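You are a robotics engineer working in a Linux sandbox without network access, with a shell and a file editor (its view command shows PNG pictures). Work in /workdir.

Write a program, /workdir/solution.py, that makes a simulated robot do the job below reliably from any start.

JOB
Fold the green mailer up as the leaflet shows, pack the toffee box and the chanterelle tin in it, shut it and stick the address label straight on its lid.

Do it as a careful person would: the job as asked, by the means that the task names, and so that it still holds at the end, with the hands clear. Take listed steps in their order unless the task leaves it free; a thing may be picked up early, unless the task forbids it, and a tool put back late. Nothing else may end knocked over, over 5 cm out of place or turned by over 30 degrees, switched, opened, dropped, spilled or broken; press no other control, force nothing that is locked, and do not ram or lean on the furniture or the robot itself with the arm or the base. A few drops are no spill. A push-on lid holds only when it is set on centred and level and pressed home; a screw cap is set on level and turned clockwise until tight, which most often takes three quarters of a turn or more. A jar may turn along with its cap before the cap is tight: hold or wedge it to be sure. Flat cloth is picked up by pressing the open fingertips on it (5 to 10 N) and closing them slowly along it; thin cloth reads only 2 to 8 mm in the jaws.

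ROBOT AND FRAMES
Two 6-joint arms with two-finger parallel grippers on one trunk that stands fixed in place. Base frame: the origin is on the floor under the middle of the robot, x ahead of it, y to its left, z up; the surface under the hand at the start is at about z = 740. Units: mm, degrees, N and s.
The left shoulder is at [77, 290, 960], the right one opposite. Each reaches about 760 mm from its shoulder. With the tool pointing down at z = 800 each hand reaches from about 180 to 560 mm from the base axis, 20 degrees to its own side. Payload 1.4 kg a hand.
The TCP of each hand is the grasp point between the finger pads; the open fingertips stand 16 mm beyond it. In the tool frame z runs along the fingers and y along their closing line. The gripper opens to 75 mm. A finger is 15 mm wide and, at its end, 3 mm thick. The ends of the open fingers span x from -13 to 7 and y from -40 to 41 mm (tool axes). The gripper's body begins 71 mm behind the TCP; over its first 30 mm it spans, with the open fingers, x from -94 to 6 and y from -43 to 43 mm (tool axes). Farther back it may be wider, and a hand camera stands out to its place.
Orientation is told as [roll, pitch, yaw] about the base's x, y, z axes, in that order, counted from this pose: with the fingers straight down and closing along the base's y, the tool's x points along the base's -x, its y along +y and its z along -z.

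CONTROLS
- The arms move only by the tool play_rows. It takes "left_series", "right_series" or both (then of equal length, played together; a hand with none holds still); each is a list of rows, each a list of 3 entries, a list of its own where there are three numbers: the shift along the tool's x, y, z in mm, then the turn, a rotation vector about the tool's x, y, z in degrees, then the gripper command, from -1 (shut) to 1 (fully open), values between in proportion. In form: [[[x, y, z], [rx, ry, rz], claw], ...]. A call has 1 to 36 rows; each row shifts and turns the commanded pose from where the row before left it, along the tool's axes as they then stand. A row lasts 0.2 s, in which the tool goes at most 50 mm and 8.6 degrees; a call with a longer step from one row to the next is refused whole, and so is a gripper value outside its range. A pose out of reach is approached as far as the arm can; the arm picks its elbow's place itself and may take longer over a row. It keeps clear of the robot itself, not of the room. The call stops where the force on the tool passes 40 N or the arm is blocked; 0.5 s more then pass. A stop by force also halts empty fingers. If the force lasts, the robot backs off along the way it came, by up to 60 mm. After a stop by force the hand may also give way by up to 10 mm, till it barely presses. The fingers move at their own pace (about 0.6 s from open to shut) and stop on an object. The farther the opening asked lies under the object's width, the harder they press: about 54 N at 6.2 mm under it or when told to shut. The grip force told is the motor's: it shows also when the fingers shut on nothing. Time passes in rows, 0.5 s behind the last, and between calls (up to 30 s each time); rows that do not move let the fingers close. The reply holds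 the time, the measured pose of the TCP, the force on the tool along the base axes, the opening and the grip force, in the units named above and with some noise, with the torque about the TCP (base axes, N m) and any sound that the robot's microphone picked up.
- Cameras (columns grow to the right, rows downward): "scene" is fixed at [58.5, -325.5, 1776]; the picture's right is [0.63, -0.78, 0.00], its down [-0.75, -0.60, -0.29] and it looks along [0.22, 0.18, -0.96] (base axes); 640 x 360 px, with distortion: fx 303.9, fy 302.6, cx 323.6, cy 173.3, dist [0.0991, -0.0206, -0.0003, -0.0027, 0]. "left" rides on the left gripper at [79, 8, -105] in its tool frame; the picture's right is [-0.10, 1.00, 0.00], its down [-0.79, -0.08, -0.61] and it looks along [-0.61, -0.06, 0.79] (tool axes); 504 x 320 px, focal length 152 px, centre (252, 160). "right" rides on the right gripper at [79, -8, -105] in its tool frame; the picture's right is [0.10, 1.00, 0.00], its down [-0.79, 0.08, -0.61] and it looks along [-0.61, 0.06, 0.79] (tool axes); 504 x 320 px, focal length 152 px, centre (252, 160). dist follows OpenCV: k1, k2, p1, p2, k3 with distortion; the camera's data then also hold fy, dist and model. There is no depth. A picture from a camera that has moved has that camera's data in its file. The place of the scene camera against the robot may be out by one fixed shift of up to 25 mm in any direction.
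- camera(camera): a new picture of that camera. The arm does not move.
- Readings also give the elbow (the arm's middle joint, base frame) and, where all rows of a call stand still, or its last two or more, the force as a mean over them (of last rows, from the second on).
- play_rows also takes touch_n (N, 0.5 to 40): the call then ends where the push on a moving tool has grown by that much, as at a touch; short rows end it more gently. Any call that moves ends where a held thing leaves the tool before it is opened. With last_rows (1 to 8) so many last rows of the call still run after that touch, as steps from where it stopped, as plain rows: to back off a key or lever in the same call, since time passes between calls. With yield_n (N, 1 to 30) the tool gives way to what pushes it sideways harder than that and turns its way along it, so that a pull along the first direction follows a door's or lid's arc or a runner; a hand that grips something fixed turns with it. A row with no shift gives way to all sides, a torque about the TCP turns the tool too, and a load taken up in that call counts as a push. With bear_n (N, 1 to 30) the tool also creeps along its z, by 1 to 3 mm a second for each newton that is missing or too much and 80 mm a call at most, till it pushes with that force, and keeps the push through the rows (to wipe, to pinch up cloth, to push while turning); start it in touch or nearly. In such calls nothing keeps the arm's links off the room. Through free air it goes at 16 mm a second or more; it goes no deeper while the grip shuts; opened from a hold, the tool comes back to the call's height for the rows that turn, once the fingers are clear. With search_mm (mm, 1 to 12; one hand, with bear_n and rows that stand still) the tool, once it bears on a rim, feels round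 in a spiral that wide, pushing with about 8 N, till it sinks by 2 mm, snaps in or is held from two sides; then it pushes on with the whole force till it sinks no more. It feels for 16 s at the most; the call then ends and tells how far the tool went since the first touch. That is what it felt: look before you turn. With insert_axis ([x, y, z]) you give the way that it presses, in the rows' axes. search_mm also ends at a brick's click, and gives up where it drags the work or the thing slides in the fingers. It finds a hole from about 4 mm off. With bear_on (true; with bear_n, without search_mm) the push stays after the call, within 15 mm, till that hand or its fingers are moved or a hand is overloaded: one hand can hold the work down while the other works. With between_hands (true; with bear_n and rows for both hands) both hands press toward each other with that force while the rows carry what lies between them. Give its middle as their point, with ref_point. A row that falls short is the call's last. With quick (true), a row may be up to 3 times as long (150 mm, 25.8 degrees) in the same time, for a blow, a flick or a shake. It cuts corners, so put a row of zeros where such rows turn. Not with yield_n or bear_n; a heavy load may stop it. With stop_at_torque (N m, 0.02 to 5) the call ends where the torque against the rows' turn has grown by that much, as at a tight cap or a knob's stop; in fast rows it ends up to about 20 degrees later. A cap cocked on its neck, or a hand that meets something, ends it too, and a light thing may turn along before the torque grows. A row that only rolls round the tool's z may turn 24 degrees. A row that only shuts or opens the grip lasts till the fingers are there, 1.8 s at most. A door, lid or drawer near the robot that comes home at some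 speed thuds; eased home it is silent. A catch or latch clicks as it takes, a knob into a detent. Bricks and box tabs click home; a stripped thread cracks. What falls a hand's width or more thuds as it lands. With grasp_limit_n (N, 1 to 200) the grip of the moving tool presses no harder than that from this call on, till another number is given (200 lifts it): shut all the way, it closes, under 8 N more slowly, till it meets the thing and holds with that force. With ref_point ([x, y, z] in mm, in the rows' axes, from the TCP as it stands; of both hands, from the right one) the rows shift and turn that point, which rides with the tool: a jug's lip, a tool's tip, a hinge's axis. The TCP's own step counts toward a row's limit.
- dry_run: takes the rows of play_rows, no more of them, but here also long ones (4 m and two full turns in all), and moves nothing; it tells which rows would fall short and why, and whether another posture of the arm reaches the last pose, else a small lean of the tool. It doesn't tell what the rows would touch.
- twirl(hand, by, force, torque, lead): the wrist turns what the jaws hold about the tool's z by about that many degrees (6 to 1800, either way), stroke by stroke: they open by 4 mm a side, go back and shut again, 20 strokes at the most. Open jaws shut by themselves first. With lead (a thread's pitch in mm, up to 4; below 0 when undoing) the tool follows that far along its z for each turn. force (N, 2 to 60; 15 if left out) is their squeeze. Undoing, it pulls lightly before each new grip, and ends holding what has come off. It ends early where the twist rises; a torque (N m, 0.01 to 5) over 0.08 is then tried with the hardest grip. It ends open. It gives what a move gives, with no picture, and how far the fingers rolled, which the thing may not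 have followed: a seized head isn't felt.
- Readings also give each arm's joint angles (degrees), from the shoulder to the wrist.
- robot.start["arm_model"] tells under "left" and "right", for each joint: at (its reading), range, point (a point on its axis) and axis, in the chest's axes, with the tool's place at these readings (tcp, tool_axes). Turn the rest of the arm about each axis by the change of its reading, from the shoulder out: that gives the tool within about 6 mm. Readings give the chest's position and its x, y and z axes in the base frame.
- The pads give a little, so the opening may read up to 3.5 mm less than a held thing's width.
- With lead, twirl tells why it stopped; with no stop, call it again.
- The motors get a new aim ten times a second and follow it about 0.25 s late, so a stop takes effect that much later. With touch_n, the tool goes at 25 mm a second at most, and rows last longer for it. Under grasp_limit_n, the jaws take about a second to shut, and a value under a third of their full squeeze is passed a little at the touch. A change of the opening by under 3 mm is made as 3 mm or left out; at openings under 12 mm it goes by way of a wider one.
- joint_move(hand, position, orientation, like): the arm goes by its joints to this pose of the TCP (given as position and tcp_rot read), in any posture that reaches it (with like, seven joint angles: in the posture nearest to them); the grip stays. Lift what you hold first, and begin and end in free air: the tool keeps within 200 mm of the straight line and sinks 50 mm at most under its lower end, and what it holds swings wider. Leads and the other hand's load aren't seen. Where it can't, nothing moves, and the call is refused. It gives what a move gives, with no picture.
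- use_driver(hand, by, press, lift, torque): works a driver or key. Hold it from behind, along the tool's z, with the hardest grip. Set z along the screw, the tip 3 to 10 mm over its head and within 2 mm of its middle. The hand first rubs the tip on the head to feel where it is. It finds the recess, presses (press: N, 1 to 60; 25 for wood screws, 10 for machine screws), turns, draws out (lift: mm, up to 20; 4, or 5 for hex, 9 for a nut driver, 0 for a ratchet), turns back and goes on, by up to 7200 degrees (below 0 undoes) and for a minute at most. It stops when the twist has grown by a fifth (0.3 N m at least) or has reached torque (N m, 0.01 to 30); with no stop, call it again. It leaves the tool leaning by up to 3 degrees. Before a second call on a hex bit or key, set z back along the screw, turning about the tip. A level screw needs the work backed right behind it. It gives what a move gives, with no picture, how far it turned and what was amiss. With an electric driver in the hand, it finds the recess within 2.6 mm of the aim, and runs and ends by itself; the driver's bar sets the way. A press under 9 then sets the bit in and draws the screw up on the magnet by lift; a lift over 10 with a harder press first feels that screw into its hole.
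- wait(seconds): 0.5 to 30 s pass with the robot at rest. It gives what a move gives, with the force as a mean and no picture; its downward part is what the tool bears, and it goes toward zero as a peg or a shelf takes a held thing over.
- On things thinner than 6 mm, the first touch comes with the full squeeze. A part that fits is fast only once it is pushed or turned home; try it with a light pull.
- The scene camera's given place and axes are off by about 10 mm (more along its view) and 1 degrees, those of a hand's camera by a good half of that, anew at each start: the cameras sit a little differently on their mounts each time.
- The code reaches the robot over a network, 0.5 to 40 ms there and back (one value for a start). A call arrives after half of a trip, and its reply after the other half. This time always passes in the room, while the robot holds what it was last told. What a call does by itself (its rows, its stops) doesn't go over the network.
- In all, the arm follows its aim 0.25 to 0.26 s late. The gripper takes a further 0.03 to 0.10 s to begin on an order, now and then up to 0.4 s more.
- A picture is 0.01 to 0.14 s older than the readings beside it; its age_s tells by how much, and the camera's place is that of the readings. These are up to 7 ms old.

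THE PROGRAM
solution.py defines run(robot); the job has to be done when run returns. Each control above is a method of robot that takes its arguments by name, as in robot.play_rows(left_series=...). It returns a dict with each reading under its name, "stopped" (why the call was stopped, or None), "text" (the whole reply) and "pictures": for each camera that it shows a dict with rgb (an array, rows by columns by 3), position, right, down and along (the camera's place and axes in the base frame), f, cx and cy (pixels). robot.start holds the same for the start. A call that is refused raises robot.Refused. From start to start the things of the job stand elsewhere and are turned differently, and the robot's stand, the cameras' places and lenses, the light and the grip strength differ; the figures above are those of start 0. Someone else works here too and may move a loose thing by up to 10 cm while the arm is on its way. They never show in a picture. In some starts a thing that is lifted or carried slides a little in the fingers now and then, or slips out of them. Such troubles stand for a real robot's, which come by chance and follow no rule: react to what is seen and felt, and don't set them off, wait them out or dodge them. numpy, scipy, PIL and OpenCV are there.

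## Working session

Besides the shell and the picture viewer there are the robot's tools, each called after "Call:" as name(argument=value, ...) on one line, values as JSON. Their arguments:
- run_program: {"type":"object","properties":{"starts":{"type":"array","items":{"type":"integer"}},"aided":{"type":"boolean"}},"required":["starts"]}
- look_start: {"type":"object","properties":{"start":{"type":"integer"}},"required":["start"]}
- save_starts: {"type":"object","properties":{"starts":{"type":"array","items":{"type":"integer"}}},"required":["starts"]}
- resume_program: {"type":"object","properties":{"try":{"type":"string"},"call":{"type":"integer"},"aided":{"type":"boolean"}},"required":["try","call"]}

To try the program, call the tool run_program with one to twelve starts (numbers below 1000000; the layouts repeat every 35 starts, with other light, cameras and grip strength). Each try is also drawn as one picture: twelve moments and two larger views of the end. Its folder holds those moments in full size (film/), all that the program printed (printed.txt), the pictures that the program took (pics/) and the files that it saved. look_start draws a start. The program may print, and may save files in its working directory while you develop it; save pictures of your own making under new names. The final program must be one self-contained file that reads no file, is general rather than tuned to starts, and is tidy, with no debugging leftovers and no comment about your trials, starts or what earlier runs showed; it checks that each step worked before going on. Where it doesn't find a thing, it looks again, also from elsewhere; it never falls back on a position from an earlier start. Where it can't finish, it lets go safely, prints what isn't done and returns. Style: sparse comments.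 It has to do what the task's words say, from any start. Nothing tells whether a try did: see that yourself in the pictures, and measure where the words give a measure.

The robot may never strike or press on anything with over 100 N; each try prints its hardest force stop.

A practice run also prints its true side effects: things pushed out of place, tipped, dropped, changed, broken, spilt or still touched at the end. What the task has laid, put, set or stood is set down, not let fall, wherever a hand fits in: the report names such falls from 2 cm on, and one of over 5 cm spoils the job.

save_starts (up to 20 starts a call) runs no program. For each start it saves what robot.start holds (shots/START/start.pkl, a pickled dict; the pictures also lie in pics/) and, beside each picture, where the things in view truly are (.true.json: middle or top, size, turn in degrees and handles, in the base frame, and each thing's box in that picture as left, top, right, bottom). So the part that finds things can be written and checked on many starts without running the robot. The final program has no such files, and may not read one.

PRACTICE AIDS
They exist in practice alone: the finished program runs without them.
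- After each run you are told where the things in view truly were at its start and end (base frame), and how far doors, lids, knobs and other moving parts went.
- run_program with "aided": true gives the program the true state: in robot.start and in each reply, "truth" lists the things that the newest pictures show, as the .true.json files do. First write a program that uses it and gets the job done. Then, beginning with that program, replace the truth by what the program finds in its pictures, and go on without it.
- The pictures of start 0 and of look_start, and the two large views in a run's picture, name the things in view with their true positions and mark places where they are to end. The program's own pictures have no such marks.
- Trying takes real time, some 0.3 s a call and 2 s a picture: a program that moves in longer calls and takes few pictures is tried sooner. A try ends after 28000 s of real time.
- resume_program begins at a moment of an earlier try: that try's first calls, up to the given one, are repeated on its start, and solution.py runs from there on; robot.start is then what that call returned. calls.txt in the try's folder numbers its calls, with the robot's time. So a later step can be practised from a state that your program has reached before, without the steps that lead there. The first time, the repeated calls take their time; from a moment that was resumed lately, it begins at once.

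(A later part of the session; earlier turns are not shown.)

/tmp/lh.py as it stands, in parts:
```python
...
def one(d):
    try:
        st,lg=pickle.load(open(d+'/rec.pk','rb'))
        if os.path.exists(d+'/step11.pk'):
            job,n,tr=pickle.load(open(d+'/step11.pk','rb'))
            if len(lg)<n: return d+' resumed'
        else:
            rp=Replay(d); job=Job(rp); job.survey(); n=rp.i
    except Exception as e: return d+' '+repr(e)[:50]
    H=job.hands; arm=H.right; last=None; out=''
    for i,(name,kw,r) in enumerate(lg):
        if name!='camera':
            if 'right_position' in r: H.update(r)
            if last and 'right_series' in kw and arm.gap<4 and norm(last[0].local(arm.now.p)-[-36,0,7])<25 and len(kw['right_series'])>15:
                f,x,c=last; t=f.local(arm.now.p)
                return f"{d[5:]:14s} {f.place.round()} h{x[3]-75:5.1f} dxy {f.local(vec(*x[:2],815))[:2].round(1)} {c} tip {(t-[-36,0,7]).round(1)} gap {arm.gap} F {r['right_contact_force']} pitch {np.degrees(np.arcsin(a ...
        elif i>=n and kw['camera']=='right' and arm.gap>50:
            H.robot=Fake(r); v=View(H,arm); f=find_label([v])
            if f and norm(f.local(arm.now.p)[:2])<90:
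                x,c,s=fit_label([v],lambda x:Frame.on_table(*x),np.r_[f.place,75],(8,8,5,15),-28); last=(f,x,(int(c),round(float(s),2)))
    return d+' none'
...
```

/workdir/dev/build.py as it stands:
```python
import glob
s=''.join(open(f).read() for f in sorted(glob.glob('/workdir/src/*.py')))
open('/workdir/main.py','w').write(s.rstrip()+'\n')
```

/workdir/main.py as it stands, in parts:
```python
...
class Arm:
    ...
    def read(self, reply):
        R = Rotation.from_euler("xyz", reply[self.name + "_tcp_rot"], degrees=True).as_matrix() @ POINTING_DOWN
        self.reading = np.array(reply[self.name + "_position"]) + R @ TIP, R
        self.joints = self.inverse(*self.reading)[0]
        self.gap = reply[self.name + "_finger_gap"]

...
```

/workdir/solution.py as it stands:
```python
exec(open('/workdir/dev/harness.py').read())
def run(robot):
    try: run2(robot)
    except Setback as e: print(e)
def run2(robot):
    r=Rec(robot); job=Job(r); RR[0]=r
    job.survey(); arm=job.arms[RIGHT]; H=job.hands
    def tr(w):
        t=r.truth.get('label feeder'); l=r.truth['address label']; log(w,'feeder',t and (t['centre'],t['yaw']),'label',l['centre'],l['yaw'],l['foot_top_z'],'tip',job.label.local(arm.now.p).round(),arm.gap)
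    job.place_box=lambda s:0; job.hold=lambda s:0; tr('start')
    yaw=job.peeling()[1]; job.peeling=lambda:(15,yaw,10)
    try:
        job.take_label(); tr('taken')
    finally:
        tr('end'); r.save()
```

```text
truly, at the end (base frame, mm): green mailer middle [368.0, -82.0, 741.0], turned -97.0 degrees; toffee box middle [546.0, 130.0, 749.0], turned 142.0 degrees; green mailer inside top [372.0, -83.0, 743.0], turned -97.0 degrees; chanterelle tin middle [299.0, 189.0, 749.0], turned 34.0 degrees; address label middle [315.0, -412.0, 909.0], turned -122.0 degrees; label feeder middle [331.0, -418.0, 777.0], turned -121.0 degrees; green mailer left inner wall middle [390.0, 108.0, 741.0], turned to 0.0 degrees (shut 90.0, open 0.0); green mailer left wall top middle [386.0, 74.0, 741.0], turned to 0.0 degrees (shut 90.0, open 0.0); green mailer left front ear middle [296.0, 42.0, 741.0], turned to -0.0 degrees (shut 90.0, open 0.0); green mailer left outer wall middle [382.0, 41.0, 741.0], turned to -0.0 degrees (shut 90.0, open 0.0); green mailer right inner wall middle [346.0, -272.0, 741.0], turned to 0.0 degrees (shut 90.0, open 0.0); green mailer left back ear middle [466.0, 22.0, 741.0], turned to 0.0 degrees (shut 90.0, open 0.0); green mailer right wall top middle [350.0, -239.0, 741.0], turned to 0.0 degrees (shut 90.0, open 0.0); flower wreath middle [410.0, -623.0, 818.0], turned -90.0 degrees; green mailer right outer wall middle [354.0, -206.0, 741.0], turned to -0.0 degrees (shut 90.0, open 0.0); green mailer front wall middle [282.0, -72.0, 741.0], turned to 0.0 degrees (shut 90.0, open 0.0)
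truly, parts that move: green mailer right outer wall turns from 90 (shut) to 0 (open) degrees: -0 at the start, -0 to -0 on the way, -0 at the end; green mailer right wall top turns from 90 (shut) to 0 (open) degrees: 0 at the start, 0 to 0 on the way, 0 at the end; green mailer right inner wall turns from 90 (shut) to 0 (open) degrees: 0 at the start, 0 to 0 on the way, 0 at the end; green mailer right front ear turns from 90 (shut) to 0 (open) degrees: -0 at the start, -0 to -0 on the way, -0 at the end; green mailer right back ear turns from 90 (shut) to 0 (open) degrees: 0 at the start, 0 to 0 on the way, 0 at the end; green mailer left front ear turns from 90 (shut) to 0 (open) degrees: -0 at the start, -0 to -0 on the way, -0 at the end; green mailer front wall turns from 90 (shut) to 0 (open) degrees: 0 at the start, 0 to 0 on the way, 0 at the end; green mailer back wall turns from 90 (shut) to 0 (open) degrees: -0 at the start, -0 to -0 on the way, -0 at the end

start 14: the program ran to its end; ended at 66 s after 34 calls; force stops 0; side effects: parcel label is still touched; picture: runs/112_start14/film.png
truly, at the start (base frame, mm): green mailer middle [463.0, 39.0, 741.0], turned -13.0 degrees; toffee box middle [394.0, 369.0, 749.0], turned 76.0 degrees; green mailer inside top [464.0, 43.0, 743.0], turned -13.0 degrees; chanterelle tin middle [461.0, 522.0, 749.0], turned 149.0 degrees; address label middle [345.0, -230.0, 815.0], turned -74.0 degrees; green mailer left front ear middle [332.0, -19.0, 741.0], turned to -0.0 degrees (shut 90.0, open 0.0); green mailer left wall top middle [309.0, 74.0, 741.0], turned to -0.0 degrees (shut 90.0, open 0.0); green mailer left inner wall middle [277.0, 81.0, 741.0], turned to -0.0 degrees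 (shut 90.0, open 0.0); green mailer left lid wing middle [400.0, 231.0, 741.0], turned to 0.0 degrees (shut 90.0, open 0.0); green mailer left outer wall middle [342.0, 66.0, 741.0], turned to -0.0 degrees (shut 90.0, open 0.0); green mailer left back ear middle [370.0, 148.0, 741.0], turned to 0.0 degrees (shut 90.0, open 0.0); green mailer front wall middle [444.0, -45.0, 741.0], turned to 0.0 degrees (shut 90.0, open 0.0); label feeder middle [370.0, -222.0, 777.0], turned -74.0 degrees; green mailer lid middle [501.0, 207.0, 741.0], turned to -0.0 degrees (shut 90.0, open 0.0); green mailer tuck flap middle [519.0, 287.0, 741.0], turned to -0.0 degrees (shut 90.0, open 0.0); green mailer back wall middle [483.0, 124.0, 741.0], turned to -0.0 degrees (shut 90.0, open 0.0)
truly, at the end (base frame, mm): green mailer middle [463.0, 39.0, 741.0], turned -13.0 degrees; toffee box middle [394.0, 369.0, 749.0], turned 76.0 degrees; green mailer inside top [464.0, 43.0, 743.0], turned -13.0 degrees; chanterelle tin middle [461.0, 522.0, 749.0], turned 149.0 degrees; address label middle [353.0, -229.0, 907.0], turned -74.0 degrees; green mailer left back ear middle [370.0, 148.0, 741.0], turned to 0.0 degrees (shut 90.0, open 0.0); green mailer left wall top middle [309.0, 74.0, 741.0], turned to -0.0 degrees (shut 90.0, open 0.0); label feeder middle [370.0, -222.0, 777.0], turned -74.0 degrees; green mailer left inner wall middle [277.0, 81.0, 741.0], turned to -0.0 degrees (shut 90.0, open 0.0); green mailer left outer wall middle [342.0, 66.0, 741.0], turned to -0.0 degrees (shut 90.0, open 0.0); green mailer left lid wing middle [400.0, 231.0, 741.0], turned to 0.0 degrees (shut 90.0, open 0.0); green mailer back wall middle [483.0, 124.0, 741.0], turned to -0.0 degrees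 (shut 90.0, open 0.0); green mailer left front ear middle [332.0, -19.0, 741.0], turned to -0.0 degrees (shut 90.0, open 0.0); green mailer lid middle [501.0, 207.0, 741.0], turned to -0.0 degrees (shut 90.0, open 0.0); flower wreath middle [460.0, -423.0, 818.0], turned -90.0 degrees; green mailer tuck flap middle [519.0, 287.0, 741.0], turned to -0.0 degrees (shut 90.0, open 0.0)
truly, parts that move: green mailer left front ear turns from 90 (shut) to 0 (open) degrees: -0 at the start, -0 to -0 on the way, -0 at the end; green mailer left wall top turns from 90 (shut) to 0 (open) degrees: -0 at the start, -0 to -0 on the way, -0 at the end; green mailer left inner wall turns from 90 (shut) to 0 (open) degrees: -0 at the start, -0 to -0 on the way, -0 at the end; green mailer left lid wing turns from 90 (shut) to 0 (open) degrees: 0 at the start, 0 to 0 on the way, 0 at the end; green mailer left outer wall turns from 90 (shut) to 0 (open) degrees: -0 at the start, -0 to -0 on the way, -0 at the end; green mailer left back ear turns from 90 (shut) to 0 (open) degrees: 0 at the start, 0 to 0 on the way, 0 at the end; green mailer front wall turns from 90 (shut) to 0 (open) degrees: 0 at the start, 0 to 0 on the way, 0 at the end; green mailer lid turns from 90 (shut) to 0 (open) degrees: -0 at the start, -0 to -0 on the way, -0 at the end

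start 85: the program ran to its end; ended at 66 s after 34 calls; force stops 0; side effects: parcel label is still touched; picture: runs/112_start85/film.png
truly, at the start (base frame, mm): green mailer middle [386.0, 220.0, 741.0], turned 42.0 degrees; toffee box middle [600.0, 389.0, 749.0], turned 117.0 degrees; green mailer inside top [383.0, 223.0, 743.0], turned 42.0 degrees; chanterelle tin middle [447.0, 499.0, 749.0], turned -53.0 degrees; address label middle [372.0, -274.0, 815.0], turned -96.0 degrees; green mailer left inner wall middle [244.0, 92.0, 741.0], turned to 0.0 degrees (shut 90.0, open 0.0); green mailer left wall top middle [269.0, 114.0, 741.0], turned to 0.0 degrees (shut 90.0, open 0.0); green mailer left front ear middle [358.0, 79.0, 741.0], turned to -0.0 degrees (shut 90.0, open 0.0); green mailer lid middle [270.0, 348.0, 741.0], turned to -0.0 degrees (shut 90.0, open 0.0); green mailer left outer wall middle [294.0, 137.0, 741.0], turned to -0.0 degrees (shut 90.0, open 0.0); green mailer back wall middle [327.0, 285.0, 741.0], turned to -0.0 degrees (shut 90.0, open 0.0); green mailer left lid wing middle [192.0, 278.0, 741.0], turned to 0.0 degrees (shut 90.0, open 0.0); green mailer left back ear middle [243.0, 206.0, 741.0], turned to 0.0 degrees (shut 90.0, open 0.0); green mailer tuck flap middle [215.0, 408.0, 741.0], turned to -0.0 degrees (shut 90.0, open 0.0); green mailer right lid wing middle [347.0, 419.0, 741.0], turned to 0.0 degrees (shut 90.0, open 0.0); green mailer right back ear middle [413.0, 361.0, 741.0], turned to 0.0 degrees (shut 90.0, open 0.0)
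truly, at the end (base frame, mm): green mailer middle [386.0, 220.0, 741.0], turned 42.0 degrees; toffee box middle [600.0, 389.0, 749.0], turned 117.0 degrees; green mailer inside top [383.0, 223.0, 743.0], turned 42.0 degrees; chanterelle tin middle [447.0, 499.0, 749.0], turned -53.0 degrees; address label middle [381.0, -277.0, 910.0], turned -97.0 degrees; green mailer left outer wall middle [294.0, 137.0, 741.0], turned to -0.0 degrees (shut 90.0, open 0.0); green mailer left wall top middle [269.0, 114.0, 741.0], turned to 0.0 degrees (shut 90.0, open 0.0); label feeder middle [399.0, -277.0, 777.0], turned -96.0 degrees; green mailer left back ear middle [243.0, 206.0, 741.0], turned to 0.0 degrees (shut 90.0, open 0.0); green mailer left front ear middle [358.0, 79.0, 741.0], turned to -0.0 degrees (shut 90.0, open 0.0); green mailer back wall middle [327.0, 285.0, 741.0], turned to -0.0 degrees (shut 90.0, open 0.0); green mailer front wall middle [444.0, 156.0, 741.0], turned to 0.0 degrees (shut 90.0, open 0.0); green mailer left inner wall middle [244.0, 92.0, 741.0], turned to 0.0 degrees (shut 90.0, open 0.0); flower wreath middle [410.0, -423.0, 818.0], turned -90.0 degrees; green mailer left lid wing middle [192.0, 278.0, 741.0], turned to 0.0 degrees (shut 90.0, open 0.0); green mailer lid middle [270.0, 348.0, 741.0], turned to -0.0 degrees (shut 90.0, open 0.0)
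truly, parts that move: green mailer left inner wall turns from 90 (shut) to 0 (open) degrees: 0 at the start, 0 to 0 on the way, 0 at the end; green mailer left wall top turns from 90 (shut) to 0 (open) degrees: 0 at the start, 0 to 0 on the way, 0 at the end; green mailer left front ear turns from 90 (shut) to 0 (open) degrees: -0 at the start, -0 to -0 on the way, -0 at the end; green mailer lid turns from 90 (shut) to 0 (open) degrees: -0 at the start, -0 to -0 on the way, -0 at the end; green mailer left outer wall turns from 90 (shut) to 0 (open) degrees: -0 at the start, -0 to -0 on the way, -0 at the end; green mailer back wall turns from 90 (shut) to 0 (open) degrees: -0 at the start, -0 to -0 on the way, -0 at the end; green mailer left lid wing turns from 90 (shut) to 0 (open) degrees: 0 at the start, 0 to 0 on the way, 0 at the end; green mailer left back ear turns from 90 (shut) to 0 (open) degrees: 0 at the start, 0 to 0 on the way, 0 at the end

start 44: the program ran to its end; ended at 69 s after 34 calls; force stops 0; side effects: none; picture: runs/112_start44/film.png
truly, at the start (base frame, mm): green mailer middle [406.0, 167.0, 741.0], turned -58.0 degrees; toffee box middle [448.0, 443.0, 749.0], turned -116.0 degrees; green mailer inside top [409.0, 169.0, 743.0], turned -58.0 degrees; chanterelle tin middle [265.0, 455.0, 749.0], turned -108.0 degrees; address label middle [361.0, -348.0, 815.0], turned -53.0 degrees; green mailer right front ear middle [394.0, 24.0, 741.0], turned to -0.0 degrees (shut 90.0, open 0.0); green mailer front wall middle [332.0, 121.0, 741.0], turned to 0.0 degrees (shut 90.0, open 0.0); green mailer left inner wall middle [304.0, 329.0, 741.0], turned to 0.0 degrees (shut 90.0, open 0.0); green mailer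 left wall top middle [322.0, 300.0, 741.0], turned to 0.0 degrees (shut 90.0, open 0.0); green mailer right outer wall middle [472.0, 61.0, 741.0], turned to -0.0 degrees (shut 90.0, open 0.0); green mailer left front ear middle [272.0, 219.0, 741.0], turned to -0.0 degrees (shut 90.0, open 0.0); green mailer left outer wall middle [340.0, 272.0, 741.0], turned to -0.0 degrees (shut 90.0, open 0.0); green mailer right wall top middle [489.0, 33.0, 741.0], turned to 0.0 degrees (shut 90.0, open 0.0); green mailer left back ear middle [418.0, 309.0, 741.0], turned to 0.0 degrees (shut 90.0, open 0.0); green mailer right inner wall middle [507.0, 5.0, 741.0], turned to 0.0 degrees (shut 90.0, open 0.0); green mailer left lid wing middle [497.0, 347.0, 741.0], turned to 0.0 degrees (shut 90.0, open 0.0)
truly, at the end (base frame, mm): green mailer middle [406.0, 167.0, 741.0], turned -58.0 degrees; toffee box middle [448.0, 443.0, 749.0], turned -116.0 degrees; green mailer inside top [409.0, 169.0, 743.0], turned -58.0 degrees; chanterelle tin middle [265.0, 455.0, 749.0], turned -108.0 degrees; address label middle [365.0, -345.0, 815.0], turned -54.0 degrees; green mailer front wall middle [332.0, 121.0, 741.0], turned to 0.0 degrees (shut 90.0, open 0.0); green mailer left front ear middle [272.0, 219.0, 741.0], turned to -0.0 degrees (shut 90.0, open 0.0); label feeder middle [387.0, -330.0, 777.0], turned -54.0 degrees; green mailer left outer wall middle [340.0, 272.0, 741.0], turned to -0.0 degrees (shut 90.0, open 0.0); green mailer left wall top middle [322.0, 300.0, 741.0], turned to 0.0 degrees (shut 90.0, open 0.0); flower wreath middle [360.0, -523.0, 818.0], turned -90.0 degrees; green mailer right front ear middle [394.0, 24.0, 741.0], turned to -0.0 degrees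 (shut 90.0, open 0.0); green mailer back wall middle [480.0, 213.0, 741.0], turned to -0.0 degrees (shut 90.0, open 0.0); green mailer left inner wall middle [304.0, 329.0, 741.0], turned to 0.0 degrees (shut 90.0, open 0.0); green mailer left back ear middle [418.0, 309.0, 741.0], turned to 0.0 degrees (shut 90.0, open 0.0); green mailer right outer wall middle [472.0, 61.0, 741.0], turned to -0.0 degrees (shut 90.0, open 0.0)
truly, parts that move: green mailer right front ear turns from 90 (shut) to 0 (open) degrees: -0 at the start, -0 to -0 on the way, -0 at the end; green mailer front wall turns from 90 (shut) to 0 (open) degrees: 0 at the start, 0 to 0 on the way, 0 at the end; green mailer left inner wall turns from 90 (shut) to 0 (open) degrees: 0 at the start, 0 to 0 on the way, 0 at the end; green mailer left wall top turns from 90 (shut) to 0 (open) degrees: 0 at the start, 0 to 0 on the way, 0 at the end; green mailer right outer wall turns from 90 (shut) to 0 (open) degrees: -0 at the start, -0 to -0 on the way, -0 at the end; green mailer left front ear turns from 90 (shut) to 0 (open) degrees: -0 at the start, -0 to -0 on the way, -0 at the end; green mailer left outer wall turns from 90 (shut) to 0 (open) degrees: -0 at the start, -0 to -0 on the way, -0 at the end; green mailer right wall top turns from 90 (shut) to 0 (open) degrees: 0 at the start, 0 to 0 on the way, 0 at the end
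the label stayed on its feeder

start 124: the program ran to its end; ended at 66 s after 34 calls; force stops 0; side effects: parcel label is still touched; picture: runs/112_start124/film.png
truly, at the start (base frame, mm): green mailer middle [389.0, 52.0, 741.0], turned -116.0 degrees; toffee box middle [443.0, 344.0, 749.0], turned -28.0 degrees; green mailer inside top [392.0, 51.0, 743.0], turned -116.0 degrees; chanterelle tin middle [292.0, 285.0, 749.0], turned 68.0 degrees; address label middle [361.0, -477.0, 815.0], turned -60.0 degrees; green mailer left front ear middle [363.0, 193.0, 741.0], turned to -0.0 degrees (shut 90.0, open 0.0); green mailer front wall middle [311.0, 91.0, 741.0], turned to 0.0 degrees (shut 90.0, open 0.0); green mailer left outer wall middle [444.0, 164.0, 741.0], turned to -0.0 degrees (shut 90.0, open 0.0); green mailer left wall top middle [459.0, 194.0, 741.0], turned to 0.0 degrees (shut 90.0, open 0.0); green mailer right inner wall middle [304.0, -119.0, 741.0], turned to 0.0 degrees (shut 90.0, open 0.0); green mailer right wall top middle [319.0, -89.0, 741.0], turned to 0.0 degrees (shut 90.0, open 0.0); green mailer right outer wall middle [334.0, -59.0, 741.0], turned to -0.0 degrees (shut 90.0, open 0.0); green mailer left inner wall middle [474.0, 224.0, 741.0], turned to 0.0 degrees (shut 90.0, open 0.0); green mailer right back ear middle [415.0, -89.0, 741.0], turned to 0.0 degrees (shut 90.0, open 0.0); green mailer right front ear middle [261.0, -12.0, 741.0], turned to -0.0 degrees (shut 90.0, open 0.0); green mailer left back ear middle [517.0, 117.0, 741.0], turned to 0.0 degrees (shut 90.0, open 0.0)
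truly, at the end (base frame, mm): green mailer middle [389.0, 52.0, 741.0], turned -116.0 degrees; toffee box middle [443.0, 344.0, 749.0], turned -28.0 degrees; green mailer inside top [392.0, 51.0, 743.0], turned -116.0 degrees; chanterelle tin middle [292.0, 285.0, 749.0], turned 68.0 degrees; address label middle [368.0, -472.0, 912.0], turned -60.0 degrees; green mailer left front ear middle [363.0, 193.0, 741.0], turned to -0.0 degrees (shut 90.0, open 0.0); green mailer front wall middle [311.0, 91.0, 741.0], turned to 0.0 degrees (shut 90.0, open 0.0); label feeder middle [384.0, -464.0, 777.0], turned -60.0 degrees; green mailer left outer wall middle [444.0, 164.0, 741.0], turned to -0.0 degrees (shut 90.0, open 0.0); green mailer left wall top middle [459.0, 194.0, 741.0], turned to 0.0 degrees (shut 90.0, open 0.0); flower wreath middle [410.0, -623.0, 818.0], turned -90.0 degrees; green mailer left inner wall middle [474.0, 224.0, 741.0], turned to 0.0 degrees (shut 90.0, open 0.0); green mailer right front ear middle [261.0, -12.0, 741.0], turned to -0.0 degrees (shut 90.0, open 0.0); green mailer left back ear middle [517.0, 117.0, 741.0], turned to 0.0 degrees (shut 90.0, open 0.0); green mailer back wall middle [467.0, 14.0, 741.0], turned to -0.0 degrees (shut 90.0, open 0.0); green mailer right outer wall middle [334.0, -59.0, 741.0], turned to -0.0 degrees (shut 90.0, open 0.0)
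truly, parts that move: green mailer left front ear turns from 90 (shut) to 0 (open) degrees: -0 at the start, -0 to -0 on the way, -0 at the end; green mailer front wall turns from 90 (shut) to 0 (open) degrees: 0 at the start, 0 to 0 on the way, 0 at the end; green mailer left outer wall turns from 90 (shut) to 0 (open) degrees: -0 at the start, -0 to -0 on the way, -0 at the end; green mailer left wall top turns from 90 (shut) to 0 (open) degrees: 0 at the start, 0 to 0 on the way, 0 at the end; green mailer right inner wall turns from 90 (shut) to 0 (open) degrees: 0 at the start, 0 to 0 on the way, 0 at the end; green mailer right wall top turns from 90 (shut) to 0 (open) degrees: 0 at the start, 0 to 0 on the way, 0 at the end; green mailer right outer wall turns from 90 (shut) to 0 (open) degrees: -0 at the start, -0 to -0 on the way, -0 at the end; green mailer left inner wall turns from 90 (shut) to 0 (open) degrees: 0 at the start, 0 to 0 on the way, 0 at the end

start 137: the program ran to its end; ended at 67 s after 34 calls; force stops 0; side effects: parcel label is still touched; picture: runs/112_start137/film.png
truly, at the start (base frame, mm): green mailer middle [478.0, 23.0, 741.0], turned 19.0 degrees; toffee box middle [619.0, 305.0, 749.0], turned 179.0 degrees; green mailer inside top [477.0, 27.0, 743.0], turned 19.0 degrees; chanterelle tin middle [460.0, 387.0, 749.0], turned 93.0 degrees; address label middle [372.0, -348.0, 815.0], turned -111.0 degrees; label feeder middle [396.0, -357.0, 777.0], turned -111.0 degrees; green mailer left lid wing middle [324.0, 154.0, 741.0], turned to 0.0 degrees (shut 90.0, open 0.0); green mailer left back ear middle [342.0, 68.0, 741.0], turned to 0.0 degrees (shut 90.0, open 0.0); flower wreath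 middle [460.0, -573.0, 818.0], turned -90.0 degrees; green mailer lid middle [423.0, 187.0, 741.0], turned to -0.0 degrees (shut 90.0, open 0.0); green mailer tuck flap middle [397.0, 264.0, 741.0], turned to -0.0 degrees (shut 90.0, open 0.0); green mailer back wall middle [450.0, 106.0, 741.0], turned to -0.0 degrees (shut 90.0, open 0.0); green mailer left outer wall middle [361.0, -16.0, 741.0], turned to -0.0 degrees (shut 90.0, open 0.0); green mailer left wall top middle [329.0, -27.0, 741.0], turned to 0.0 degrees (shut 90.0, open 0.0); green mailer left inner wall middle [297.0, -38.0, 741.0], turned to 0.0 degrees (shut 90.0, open 0.0); green mailer right lid wing middle [522.0, 221.0, 741.0], turned to 0.0 degrees (shut 90.0, open 0.0)
truly, at the end (base frame, mm): green mailer middle [478.0, 23.0, 741.0], turned 19.0 degrees; toffee box middle [619.0, 305.0, 749.0], turned 179.0 degrees; green mailer inside top [477.0, 27.0, 743.0], turned 19.0 degrees; chanterelle tin middle [460.0, 387.0, 749.0], turned 93.0 degrees; address label middle [379.0, -351.0, 910.0], turned -111.0 degrees; green mailer left lid wing middle [324.0, 154.0, 741.0], turned to 0.0 degrees (shut 90.0, open 0.0); green mailer lid middle [423.0, 187.0, 741.0], turned to -0.0 degrees (shut 90.0, open 0.0); label feeder middle [396.0, -357.0, 777.0], turned -111.0 degrees; green mailer left back ear middle [342.0, 68.0, 741.0], turned to 0.0 degrees (shut 90.0, open 0.0); green mailer tuck flap middle [397.0, 264.0, 741.0], turned to -0.0 degrees (shut 90.0, open 0.0); green mailer back wall middle [450.0, 106.0, 741.0], turned to -0.0 degrees (shut 90.0, open 0.0); green mailer left outer wall middle [361.0, -16.0, 741.0], turned to -0.0 degrees (shut 90.0, open 0.0); green mailer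 right lid wing middle [522.0, 221.0, 741.0], turned to 0.0 degrees (shut 90.0, open 0.0); green mailer left wall top middle [329.0, -27.0, 741.0], turned to 0.0 degrees (shut 90.0, open 0.0); green mailer left inner wall middle [297.0, -38.0, 741.0], turned to 0.0 degrees (shut 90.0, open 0.0); green mailer right back ear middle [560.0, 141.0, 741.0], turned to 0.0 degrees (shut 90.0, open 0.0)
truly, parts that move: green mailer left lid wing turns from 90 (shut) to 0 (open) degrees: 0 at the start, 0 to 0 on the way, 0 at the end; green mailer left back ear turns from 90 (shut) to 0 (open) degrees: 0 at the start, 0 to 0 on the way, 0 at the end; green mailer lid turns from 90 (shut) to 0 (open) degrees: -0 at the start, -0 to -0 on the way, -0 at the end; green mailer tuck flap turns from 90 (shut) to 0 (open) degrees: -0 at the start, -0 to -0 on the way, -0 at the end; green mailer back wall turns from 90 (shut) to 0 (open) degrees: -0 at the start, -0 to -0 on the way, -0 at the end; green mailer left outer wall turns from 90 (shut) to 0 (open) degrees: -0 at the start, -0 to -0 on the way, -0 at the end; green mailer left wall top turns from 90 (shut) to 0 (open) degrees: 0 at the start, 0 to 0 on the way, 0 at the end; green mailer left inner wall turns from 90 (shut) to 0 (open) degrees: 0 at the start, 0 to 0 on the way, 0 at the end

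start 125: the program ran to its end; ended at 65 s after 34 calls; force stops 0; side effects: parcel label is still touched; picture: runs/112_start125/film.png
truly, at the start (base frame, mm): green mailer middle [407.0, -102.0, 741.0], turned 0.0 degrees; toffee box middle [441.0, 236.0, 749.0], turned -38.0 degrees; green mailer inside top [407.0, -98.0, 743.0], turned 0.0 degrees; chanterelle tin middle [316.0, 350.0, 749.0], turned 84.0 degrees; address label middle [399.0, -331.0, 815.0], turned -88.0 degrees; green mailer left outer wall middle [283.0, -101.0, 741.0], turned to -0.0 degrees (shut 90.0, open 0.0); green mailer left front ear middle [292.0, -187.0, 741.0], turned to -0.0 degrees (shut 90.0, open 0.0); green mailer left wall top middle [249.0, -101.0, 741.0], turned to -0.0 degrees (shut 90.0, open 0.0); green mailer left inner wall middle [216.0, -101.0, 741.0], turned to -0.0 degrees (shut 90.0, open 0.0); green mailer front wall middle [407.0, -189.0, 741.0], turned to 0.0 degrees (shut 90.0, open 0.0); green mailer left back ear middle [293.0, -16.0, 741.0], turned to 0.0 degrees (shut 90.0, open 0.0); green mailer left lid wing middle [303.0, 72.0, 741.0], turned to 0.0 degrees (shut 90.0, open 0.0); green mailer back wall middle [408.0, -15.0, 741.0], turned to -0.0 degrees (shut 90.0, open 0.0); label feeder middle [425.0, -330.0, 777.0], turned -88.0 degrees; green mailer lid middle [408.0, 71.0, 741.0], turned to -0.0 degrees (shut 90.0, open 0.0); green mailer tuck flap middle [408.0, 152.0, 741.0], turned to -0.0 degrees (shut 90.0, open 0.0)
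truly, at the end (base frame, mm): green mailer middle [407.0, -102.0, 741.0], turned 0.0 degrees; toffee box middle [441.0, 236.0, 749.0], turned -38.0 degrees; green mailer inside top [407.0, -98.0, 743.0], turned 0.0 degrees; chanterelle tin middle [316.0, 350.0, 749.0], turned 84.0 degrees; address label middle [405.0, -331.0, 910.0], turned -89.0 degrees; green mailer tuck flap middle [408.0, 152.0, 741.0], turned to -0.0 degrees (shut 90.0, open 0.0); label feeder middle [425.0, -330.0, 777.0], turned -89.0 degrees; green mailer left lid wing middle [303.0, 72.0, 741.0], turned to 0.0 degrees (shut 90.0, open 0.0); green mailer lid middle [408.0, 71.0, 741.0], turned to -0.0 degrees (shut 90.0, open 0.0); green mailer left back ear middle [293.0, -16.0, 741.0], turned to 0.0 degrees (shut 90.0, open 0.0); green mailer back wall middle [408.0, -15.0, 741.0], turned to -0.0 degrees (shut 90.0, open 0.0); green mailer front wall middle [407.0, -189.0, 741.0], turned to 0.0 degrees (shut 90.0, open 0.0); green mailer right lid wing middle [512.0, 71.0, 741.0], turned to 0.0 degrees (shut 90.0, open 0.0); green mailer left front ear middle [292.0, -187.0, 741.0], turned to -0.0 degrees (shut 90.0, open 0.0); flower wreath middle [410.0, -573.0, 818.0], turned -90.0 degrees; green mailer right front ear middle [522.0, -188.0, 741.0], turned to -0.0 degrees (shut 90.0, open 0.0)
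truly, parts that move: green mailer left outer wall turns from 90 (shut) to 0 (open) degrees: -0 at the start, -0 to -0 on the way, -0 at the end; green mailer left front ear turns from 90 (shut) to 0 (open) degrees: -0 at the start, -0 to -0 on the way, -0 at the end; green mailer left wall top turns from 90 (shut) to 0 (open) degrees: -0 at the start, -0 to -0 on the way, -0 at the end; green mailer left inner wall turns from 90 (shut) to 0 (open) degrees: -0 at the start, -0 to -0 on the way, -0 at the end; green mailer front wall turns from 90 (shut) to 0 (open) degrees: 0 at the start, 0 to 0 on the way, 0 at the end; green mailer left back ear turns from 90 (shut) to 0 (open) degrees: 0 at the start, 0 to 0 on the way, 0 at the end; green mailer left lid wing turns from 90 (shut) to 0 (open) degrees: 0 at the start, 0 to 0 on the way, 0 at the end; green mailer back wall turns from 90 (shut) to 0 (open) degrees: -0 at the start, -0 to -0 on the way, -0 at the end
```

```bash
cd /workdir; cp /tmp/main_110.py solution.py; sed -i 's/\[-36,0,7\]).round(1)} gap/[-33,0,0]).round(1)} gap/' /tmp/lh.py; OMP_NUM_THREADS=1 OPENBLAS_NUM_THREADS=1 python3 /tmp/lh.py 112; grep -h "^end\|  > " runs/112*/log.txt | cut -c1-170
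```

```text
112_start116   [ 302. -442.  -17.] h  1.7 dxy [-1.2  0.5] (47, 1.0) tip [ 8.5  0.6 14.3] gap 0.2 F [2.5, -2.4, 0.5] pitch 17
112_start124   [ 340. -479.   29.] h -2.1 dxy [ 1.3 -0.5] (47, 1.0) tip [ 8.9  0.2 12.4] gap 0.2 F [-2.6, 4.7, 0.4] pitch 16
112_start125   [ 384. -331.    1.] h  0.9 dxy [-0.6 -0.4] (47, 1.0) tip [ 9.1  0.7 15.6] gap 0.2 F [3.7, 0.1, 2.0] pitch 16
112_start127   [ 334. -421.   -4.] h  4.9 dxy [-2.7 -1.4] (47, 1.0) tip [ 6.7 -1.6 15.8] gap 0.4 F [0.3, 1.5, 6.3] pitch 16
112_start130   [ 305. -311.  -14.] h  1.6 dxy [-0.9 -0.4] (47, 1.0) tip [ 6.9 -0.3 14.2] gap 0.3 F [2.9, 1.0, 4.9] pitch 16
112_start135   [ 305. -403.  -31.] h  3.4 dxy [-2.  -1.2] (47, 1.0) tip [ 9.1  1.6 14.4] gap 0.4 F [2.0, -0.6, 5.6] pitch 16
112_start137   [ 387. -330.  -18.] h  0.7 dxy [-0.4 -0.3] (47, 1.0) tip [ 8.8 -0.1 15.1] gap 0.2 F [2.3, 0.1, 3.3] pitch 17
112_start14    [ 341. -247.   14.] h -0.8 dxy [0.5 0.2] (47, 1.0) tip [ 9.1 -1.2 17. ] gap 0.4 F [-4.6, 0.8, 17.9] pitch 16
112_start222   [ 513. -365.   13.] h  3.7 dxy [-2.5  1.6] (47, 1.0) tip [ 8.3 -1.8 13.9] gap 0.3 F [3.9, -1.2, 3.7] pitch 16
112_start292   [ 512. -365.   12.] h  1.8 dxy [-1.1  0.6] (47, 1.0) tip [ 9.  -2.3 14.1] gap 0.3 F [4.4, -1.6, 0.9] pitch 16
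112_start44    [ 349. -352.   36.] h  3.3 dxy [-2.1  1.2] (47, 1.0) tip [-0.2  0.  11.1] gap 0.0 F [2.1, -0.4, -0.2] pitch 15
112_start85    [ 372. -268.   -5.] h  2.6 dxy [-1.5 -0.7] (47, 1.0) tip [ 8.7  1.2 14.2] gap 0.2 F [0.9, 1.1, 7.8] pitch 16
end feeder ([324.0, -451.0, 777.0], -107.0) label [306.0, -447.0, 913.0] -107.0 [857.0, 968.0] tip [  2.   0. 131.] 0.2
end feeder ([384.0, -464.0, 777.0], -60.0) label [368.0, -472.0, 912.0] -60.0 [857.0, 968.0] tip [  2.   0. 128.] 0.2
end feeder ([425.0, -330.0, 777.0], -89.0) label [405.0, -331.0, 910.0] -89.0 [854.0, 966.0] tip [  1.   1. 130.] 0.2
end feeder ([363.0, -424.0, 777.0], -93.0) label [343.0, -422.0, 911.0] -94.0 [855.0, 966.0] tip [  0.   1. 130.] 0.4
end feeder ([339.0, -321.0, 777.0], -106.0) label [322.0, -316.0, 911.0] -106.0 [855.0, 967.0] tip [  2.  -0. 129.] 0.3
end feeder ([331.0, -418.0, 777.0], -121.0) label [315.0, -412.0, 909.0] -122.0 [853.0, 965.0] tip [  2.   0. 128.] 0.4
end feeder ([396.0, -357.0, 777.0], -111.0) label [379.0, -351.0, 910.0] -111.0 [854.0, 966.0] tip [  2.  -1. 129.] 0.3
end feeder ([370.0, -222.0, 777.0], -74.0) label [353.0, -229.0, 907.0] -74.0 [851.0, 963.0] tip [  2.  -2. 129.] 0.4
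end feeder ([558.0, -347.0, 777.0], -76.0) label [541.0, -350.0, 912.0] -75.0 [856.0, 968.0] tip [  3.   1. 130.] 0.3
end feeder ([558.0, -347.0, 777.0], -76.0) label [540.0, -350.0, 912.0] -75.0 [856.0, 967.0] tip [  2.  -0. 130.] 0.3
end feeder ([387.0, -330.0, 777.0], -54.0) label [365.0, -345.0, 815.0] -54.0 [815.0, 815.0] tip [  1.  -0. 128.] 0.0
end feeder ([399.0, -277.0, 777.0], -96.0) label [381.0, -277.0, 910.0] -97.0 [855.0, 966.0] tip [  2.  -0. 129.] 0.2
```

```bash
cd /workdir; python3 dev/build.py; cp main.py solution.py; cp main.py /tmp/main_113.py; rm -rf /tmp/src_113; cp -r src /tmp/src_113; python3 -c "import ast;ast.parse(open('solution.py').read())"; diff /tmp/main_110.py solution.py; awk 'length>130' solution.py | head
```

```text
1051c1051,1052
<         under = [at(-34, 70, OPEN), at(-33, -13, OPEN), at(-23, -13, OPEN), at(-20, -9, 68), at(-17, -5, 58), at(-14, -2, 46)]
---
>         under = [at(-34, 70, OPEN), at(-33, -13, OPEN), at(-19, -13, OPEN), at(-18, -4, OPEN)]
>         pinch = [at(-15, 5, 60), at(-9, 10, 40), at(-2, 12, 20), at(2, 12, 10), at(3, 12, 0)]
1054,1055c1055,1056
<     return Stroke(RIGHT, under[:1], under[1:], [at(-10, 0, 35), at(-6, 5, 20), at(-4, 7, 10), at(-3, 7, 0)],
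<                   [at(-3, 20, 0), at(10, 50, 0), at(35, 85, 0), at(35, 130, 0)], step=5)
---
>         pinch = [at(-10, 0, 35), at(-6, 5, 20), at(-4, 7, 10), at(-3, 7, 0)]
>     return Stroke(RIGHT, under[:1], under[1:], pinch, [at(-3, 20, 0), at(10, 50, 0), at(35, 85, 0), at(35, 130, 0)], step=5)
2024c2025
<             return margin - abs(pitch - 25) / 10 + yaw / 60, pitch, yaw, platform_room(points).min()
---
>             return margin - abs(pitch - 25) / 10 - 5 * (pitch < 25) + yaw / 60, pitch, yaw, platform_room(points).min()
2060c2061,2062
<         self.play(stroke, stroke.enter, stroke.work, frame=self.label)
---
>         if not self.hands.go(arm, self.label.put(stroke.enter + stroke.work), stroke.step):  # the tab may cling to a finger
>             self.hands.go_both({arm: self.label.put(stroke.leave[:1]), self.arms[LEFT]: [self.arms[LEFT].goal]}, 3)
    return Stroke(LEFT, [pose((30, 30, 180), 5, 12, 90, 60, finger=-1)], [at(-30)], [at(angle) for angle in np.linspace(-15, 120, 10)],
                        + len(path) + 0.3 * points[..., 1].max() * (not goods) + np.maximum(150 - self.inland(path), 0).mean() / 2)
        expect(min(self.folds["left wing"], self.folds["right wing"]) > 70 and self.folds["tuck"] > 50, "a flap did not stay folded")
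```

Call:
run_program(starts=[140,245,246,247,252,253,255,256,327,258,261,266])

```text
start 140: the program ran to its end; ended at 875 s after 431 calls; force stops 0; side effects: none; picture: runs/113_start140/film.png
truly, at the start (base frame, mm): green mailer middle [315.0, -50.0, 741.0], turned -88.0 degrees; toffee box middle [475.0, 174.0, 749.0], turned -153.0 degrees; green mailer inside top [319.0, -50.0, 743.0], turned -88.0 degrees; chanterelle tin middle [362.0, 327.0, 749.0], turned 1.0 degrees; address label middle [268.0, -418.0, 815.0], turned -113.0 degrees; green mailer right outer wall middle [319.0, -174.0, 741.0], turned to -0.0 degrees (shut 90.0, open 0.0); green mailer right wall top middle [320.0, -208.0, 741.0], turned to 0.0 degrees (shut 90.0, open 0.0); green mailer right front ear middle [233.0, -168.0, 741.0], turned to -0.0 degrees (shut 90.0, open 0.0); green mailer right inner wall middle [321.0, -241.0, 741.0], turned to 0.0 degrees (shut 90.0, open 0.0); green mailer left front ear middle [225.0, 62.0, 741.0], turned to -0.0 degrees (shut 90.0, open 0.0); green mailer left wall top middle [309.0, 108.0, 741.0], turned to 0.0 degrees (shut 90.0, open 0.0); green mailer left inner wall middle [308.0, 141.0, 741.0], turned to 0.0 degrees (shut 90.0, open 0.0); green mailer right back ear middle [404.0, -162.0, 741.0], turned to 0.0 degrees (shut 90.0, open 0.0); green mailer left outer wall middle [310.0, 74.0, 741.0], turned to -0.0 degrees (shut 90.0, open 0.0); green mailer front wall middle [228.0, -53.0, 741.0], turned to 0.0 degrees (shut 90.0, open 0.0); green mailer back wall middle [402.0, -47.0, 741.0], turned to -0.0 degrees (shut 90.0, open 0.0)
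truly, at the end (base frame, mm): address label middle [401.0, -104.0, 802.0], turned -76.0 degrees; green mailer left wall top middle [370.0, -3.0, 803.0], turned to 89.4 degrees (shut 90.0, open 0.0); green mailer right wall top middle [413.0, -178.0, 802.0], turned to 91.2 degrees (shut 90.0, open 0.0); green mailer left outer wall middle [369.0, 0.0, 772.0], turned to 89.5 degrees (shut 90.0, open 0.0); label feeder middle [306.0, -439.0, 777.0], turned -102.0 degrees; green mailer left inner wall middle [371.0, -7.0, 773.0], turned to 90.0 degrees (shut 90.0, open 0.0); green mailer right outer wall middle [414.0, -182.0, 772.0], turned to 89.5 degrees (shut 90.0, open 0.0); green mailer right inner wall middle [412.0, -175.0, 772.0], turned to 88.2 degrees (shut 90.0, open 0.0); green mailer front wall middle [336.0, -104.0, 772.0], turned to 89.5 degrees (shut 90.0, open 0.0); green mailer lid middle [392.0, -91.0, 800.0], turned to 91.5 degrees (shut 90.0, open 0.0); leaflet middle [716.0, 77.0, 873.0], turned -78.0 degrees
truly, parts that move: green mailer right outer wall turns from 90 (shut) to 0 (open) degrees: -0 at the start, -0.1 to 90.4 on the way, 89.5 at the end; green mailer right wall top turns from 90 (shut) to 0 (open) degrees: 0 at the start, 0 to 92.1 on the way, 91.2 at the end; green mailer right front ear turns from 90 (shut) to 0 (open) degrees: -0 at the start, -17.2 to 135.6 on the way, 89.5 at the end; green mailer right inner wall turns from 90 (shut) to 0 (open) degrees: 0 at the start, 0 to 106.4 on the way, 88.2 at the end; green mailer left front ear turns from 90 (shut) to 0 (open) degrees: -0 at the start, -17.2 to 138.6 on the way, 89.5 at the end; green mailer left wall top turns from 90 (shut) to 0 (open) degrees: 0 at the start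, 0 to 92.5 on the way, 89.4 at the end; green mailer left inner wall turns from 90 (shut) to 0 (open) degrees: 0 at the start, 0 to 109.6 on the way, 90 at the end; green mailer right back ear turns from 90 (shut) to 0 (open) degrees: 0 at the start, -71.1 to 135.5 on the way, 89.5 at the end
Done.

start 245: the program ran to its end; ended at 905 s after 441 calls; force stops 0; side effects: none; picture: runs/113_start245/film.png
truly, at the start (base frame, mm): green mailer middle [315.0, -50.0, 741.0], turned -88.0 degrees; toffee box middle [475.0, 174.0, 749.0], turned -153.0 degrees; green mailer inside top [319.0, -50.0, 743.0], turned -88.0 degrees; chanterelle tin middle [362.0, 327.0, 749.0], turned 1.0 degrees; address label middle [268.0, -418.0, 815.0], turned -113.0 degrees; green mailer left front ear middle [225.0, 62.0, 741.0], turned to -0.0 degrees (shut 90.0, open 0.0); green mailer left outer wall middle [310.0, 74.0, 741.0], turned to -0.0 degrees (shut 90.0, open 0.0); green mailer left wall top middle [309.0, 108.0, 741.0], turned to 0.0 degrees (shut 90.0, open 0.0); green mailer left inner wall middle [308.0, 141.0, 741.0], turned to 0.0 degrees (shut 90.0, open 0.0); green mailer right front ear middle [233.0, -168.0, 741.0], turned to -0.0 degrees (shut 90.0, open 0.0); green mailer front wall middle [228.0, -53.0, 741.0], turned to 0.0 degrees (shut 90.0, open 0.0); green mailer right outer wall middle [319.0, -174.0, 741.0], turned to -0.0 degrees (shut 90.0, open 0.0); green mailer right wall top middle [320.0, -208.0, 741.0], turned to 0.0 degrees (shut 90.0, open 0.0); green mailer left back ear middle [396.0, 68.0, 741.0], turned to 0.0 degrees (shut 90.0, open 0.0); green mailer right inner wall middle [321.0, -241.0, 741.0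], turned to 0.0 degrees (shut 90.0, open 0.0); green mailer right back ear middle [404.0, -162.0, 741.0], turned to 0.0 degrees (shut 90.0, open 0.0)
truly, at the end (base frame, mm): address label middle [398.0, -110.0, 802.0], turned -77.0 degrees; green mailer left wall top middle [369.0, -6.0, 803.0], turned to 88.7 degrees (shut 90.0, open 0.0); label feeder middle [303.0, -436.0, 777.0], turned -105.0 degrees; green mailer right wall top middle [413.0, -181.0, 802.0], turned to 91.1 degrees (shut 90.0, open 0.0); green mailer left outer wall middle [369.0, -2.0, 772.0], turned to 89.5 degrees (shut 90.0, open 0.0); green mailer left inner wall middle [370.0, -9.0, 773.0], turned to 90.6 degrees (shut 90.0, open 0.0); green mailer right outer wall middle [414.0, -184.0, 772.0], turned to 89.5 degrees (shut 90.0, open 0.0); green mailer right inner wall middle [413.0, -177.0, 772.0], turned to 88.2 degrees (shut 90.0, open 0.0); green mailer front wall middle [336.0, -107.0, 772.0], turned to 89.5 degrees (shut 90.0, open 0.0); green mailer lid middle [392.0, -93.0, 800.0], turned to 91.5 degrees (shut 90.0, open 0.0); flower wreath middle [360.0, -573.0, 818.0], turned -90.0 degrees; leaflet middle [716.0, 77.0, 873.0], turned -78.0 degrees
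truly, parts that move: green mailer left front ear turns from 90 (shut) to 0 (open) degrees: -0 at the start, -10.6 to 140.4 on the way, 89.5 at the end; green mailer left outer wall turns from 90 (shut) to 0 (open) degrees: -0 at the start, -0.7 to 90.4 on the way, 89.5 at the end; green mailer left wall top turns from 90 (shut) to 0 (open) degrees: 0 at the start, 0 to 91.3 on the way, 88.7 at the end; green mailer left inner wall turns from 90 (shut) to 0 (open) degrees: 0 at the start, 0 to 108.5 on the way, 90.6 at the end; green mailer right front ear turns from 90 (shut) to 0 (open) degrees: -0 at the start, -10.6 to 135.8 on the way, 89.5 at the end; green mailer front wall turns from 90 (shut) to 0 (open) degrees: 0 at the start, 0 to 140 on the way, 89.5 at the end; green mailer right outer wall turns from 90 (shut) to 0 (open) degrees: -0 at the start, -0 to 90.4 on the way, 89.5 at the end; green mailer right wall top turns from 90 (shut) to 0 (open) degrees: 0 at the start, 0 to 91.9 on the way, 91.1 at the end
Done.

start 246: the program ran to its end; ended at 889 s after 481 calls; force stops 0; side effects: none; picture: runs/113_start246/film.png
truly, at the start (base frame, mm): green mailer middle [400.0, 17.0, 741.0], turned 14.0 degrees; toffee box middle [461.0, 317.0, 749.0], turned -91.0 degrees; green mailer inside top [399.0, 21.0, 743.0], turned 14.0 degrees; chanterelle tin middle [305.0, 362.0, 749.0], turned -100.0 degrees; address label middle [240.0, -363.0, 815.0], turned -107.0 degrees; green mailer left front ear middle [309.0, -93.0, 741.0], turned to -0.0 degrees (shut 90.0, open 0.0); green mailer tuck flap middle [339.0, 264.0, 741.0], turned to -0.0 degrees (shut 90.0, open 0.0); green mailer lid middle [359.0, 185.0, 741.0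], turned to -0.0 degrees (shut 90.0, open 0.0); green mailer left outer wall middle [280.0, -12.0, 741.0], turned to -0.0 degrees (shut 90.0, open 0.0); green mailer left wall top middle [247.0, -20.0, 741.0], turned to 0.0 degrees (shut 90.0, open 0.0); green mailer front wall middle [421.0, -67.0, 741.0], turned to 0.0 degrees (shut 90.0, open 0.0); green mailer left lid wing middle [257.0, 160.0, 741.0], turned to 0.0 degrees (shut 90.0, open 0.0); green mailer left inner wall middle [215.0, -28.0, 741.0], turned to 0.0 degrees (shut 90.0, open 0.0); green mailer back wall middle [379.0, 102.0, 741.0], turned to -0.0 degrees (shut 90.0, open 0.0); green mailer right lid wing middle [460.0, 211.0, 741.0], turned to 0.0 degrees (shut 90.0, open 0.0); green mailer left back ear middle [268.0, 73.0, 741.0], turned to 0.0 degrees (shut 90.0, open 0.0)
truly, at the end (base frame, mm): address label middle [227.0, -346.0, 793.0], turned -96.0 degrees; green mailer left wall top middle [389.0, 65.0, 803.0], turned to 89.8 degrees (shut 90.0, open 0.0); green mailer right wall top middle [395.0, -115.0, 803.0], turned to 90.3 degrees (shut 90.0, open 0.0); label feeder middle [292.0, -382.0, 777.0], turned -96.0 degrees; green mailer left outer wall middle [389.0, 68.0, 772.0], turned to 89.5 degrees (shut 90.0, open 0.0); green mailer left inner wall middle [389.0, 61.0, 773.0], turned to 89.5 degrees (shut 90.0, open 0.0); green mailer right outer wall middle [395.0, -119.0, 772.0], turned to 89.5 degrees (shut 90.0, open 0.0); green mailer right inner wall middle [395.0, -111.0, 772.0], turned to 89.1 degrees (shut 90.0, open 0.0); green mailer lid middle [393.0, -25.0, 800.0], turned to 91.5 degrees (shut 90.0, open 0.0); green mailer front wall middle [335.0, -27.0, 772.0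], turned to 89.4 degrees (shut 90.0, open 0.0); flower wreath middle [360.0, -573.0, 818.0], turned -90.0 degrees
truly, parts that move: green mailer left front ear turns from 90 (shut) to 0 (open) degrees: -0 at the start, -12.5 to 136.9 on the way, 89.5 at the end; green mailer tuck flap turns from 90 (shut) to 0 (open) degrees: -0 at the start, -0 to 117.4 on the way, 88.1 at the end; green mailer lid turns from 90 (shut) to 0 (open) degrees: -0 at the start, -63.5 to 91.5 on the way, 91.5 at the end; green mailer left outer wall turns from 90 (shut) to 0 (open) degrees: -0 at the start, -0 to 90.4 on the way, 89.5 at the end; green mailer left wall top turns from 90 (shut) to 0 (open) degrees: 0 at the start, 0 to 92.1 on the way, 89.8 at the end; green mailer front wall turns from 90 (shut) to 0 (open) degrees: 0 at the start, 0 to 140.9 on the way, 89.4 at the end; green mailer left lid wing turns from 90 (shut) to 0 (open) degrees: 0 at the start, 0 to 172 on the way, 103.1 at the end; green mailer left inner wall turns from 90 (shut) to 0 (open) degrees: 0 at the start, 0 to 111 on the way, 89.5 at the end
Setback: the label is not to be seen on its feeder.
Setback: the label is not to be seen on its feeder.
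Setback: the label is not to be seen on its feeder.
Setback: the label is not to be seen on its feeder.
Setback: the label is not to be seen on its feeder.
Not done: stick the label on; rub the label down.

start 247: the program ran to its end; ended at 847 s after 396 calls; force stops 0; side effects: none; picture: runs/113_start247/film.png
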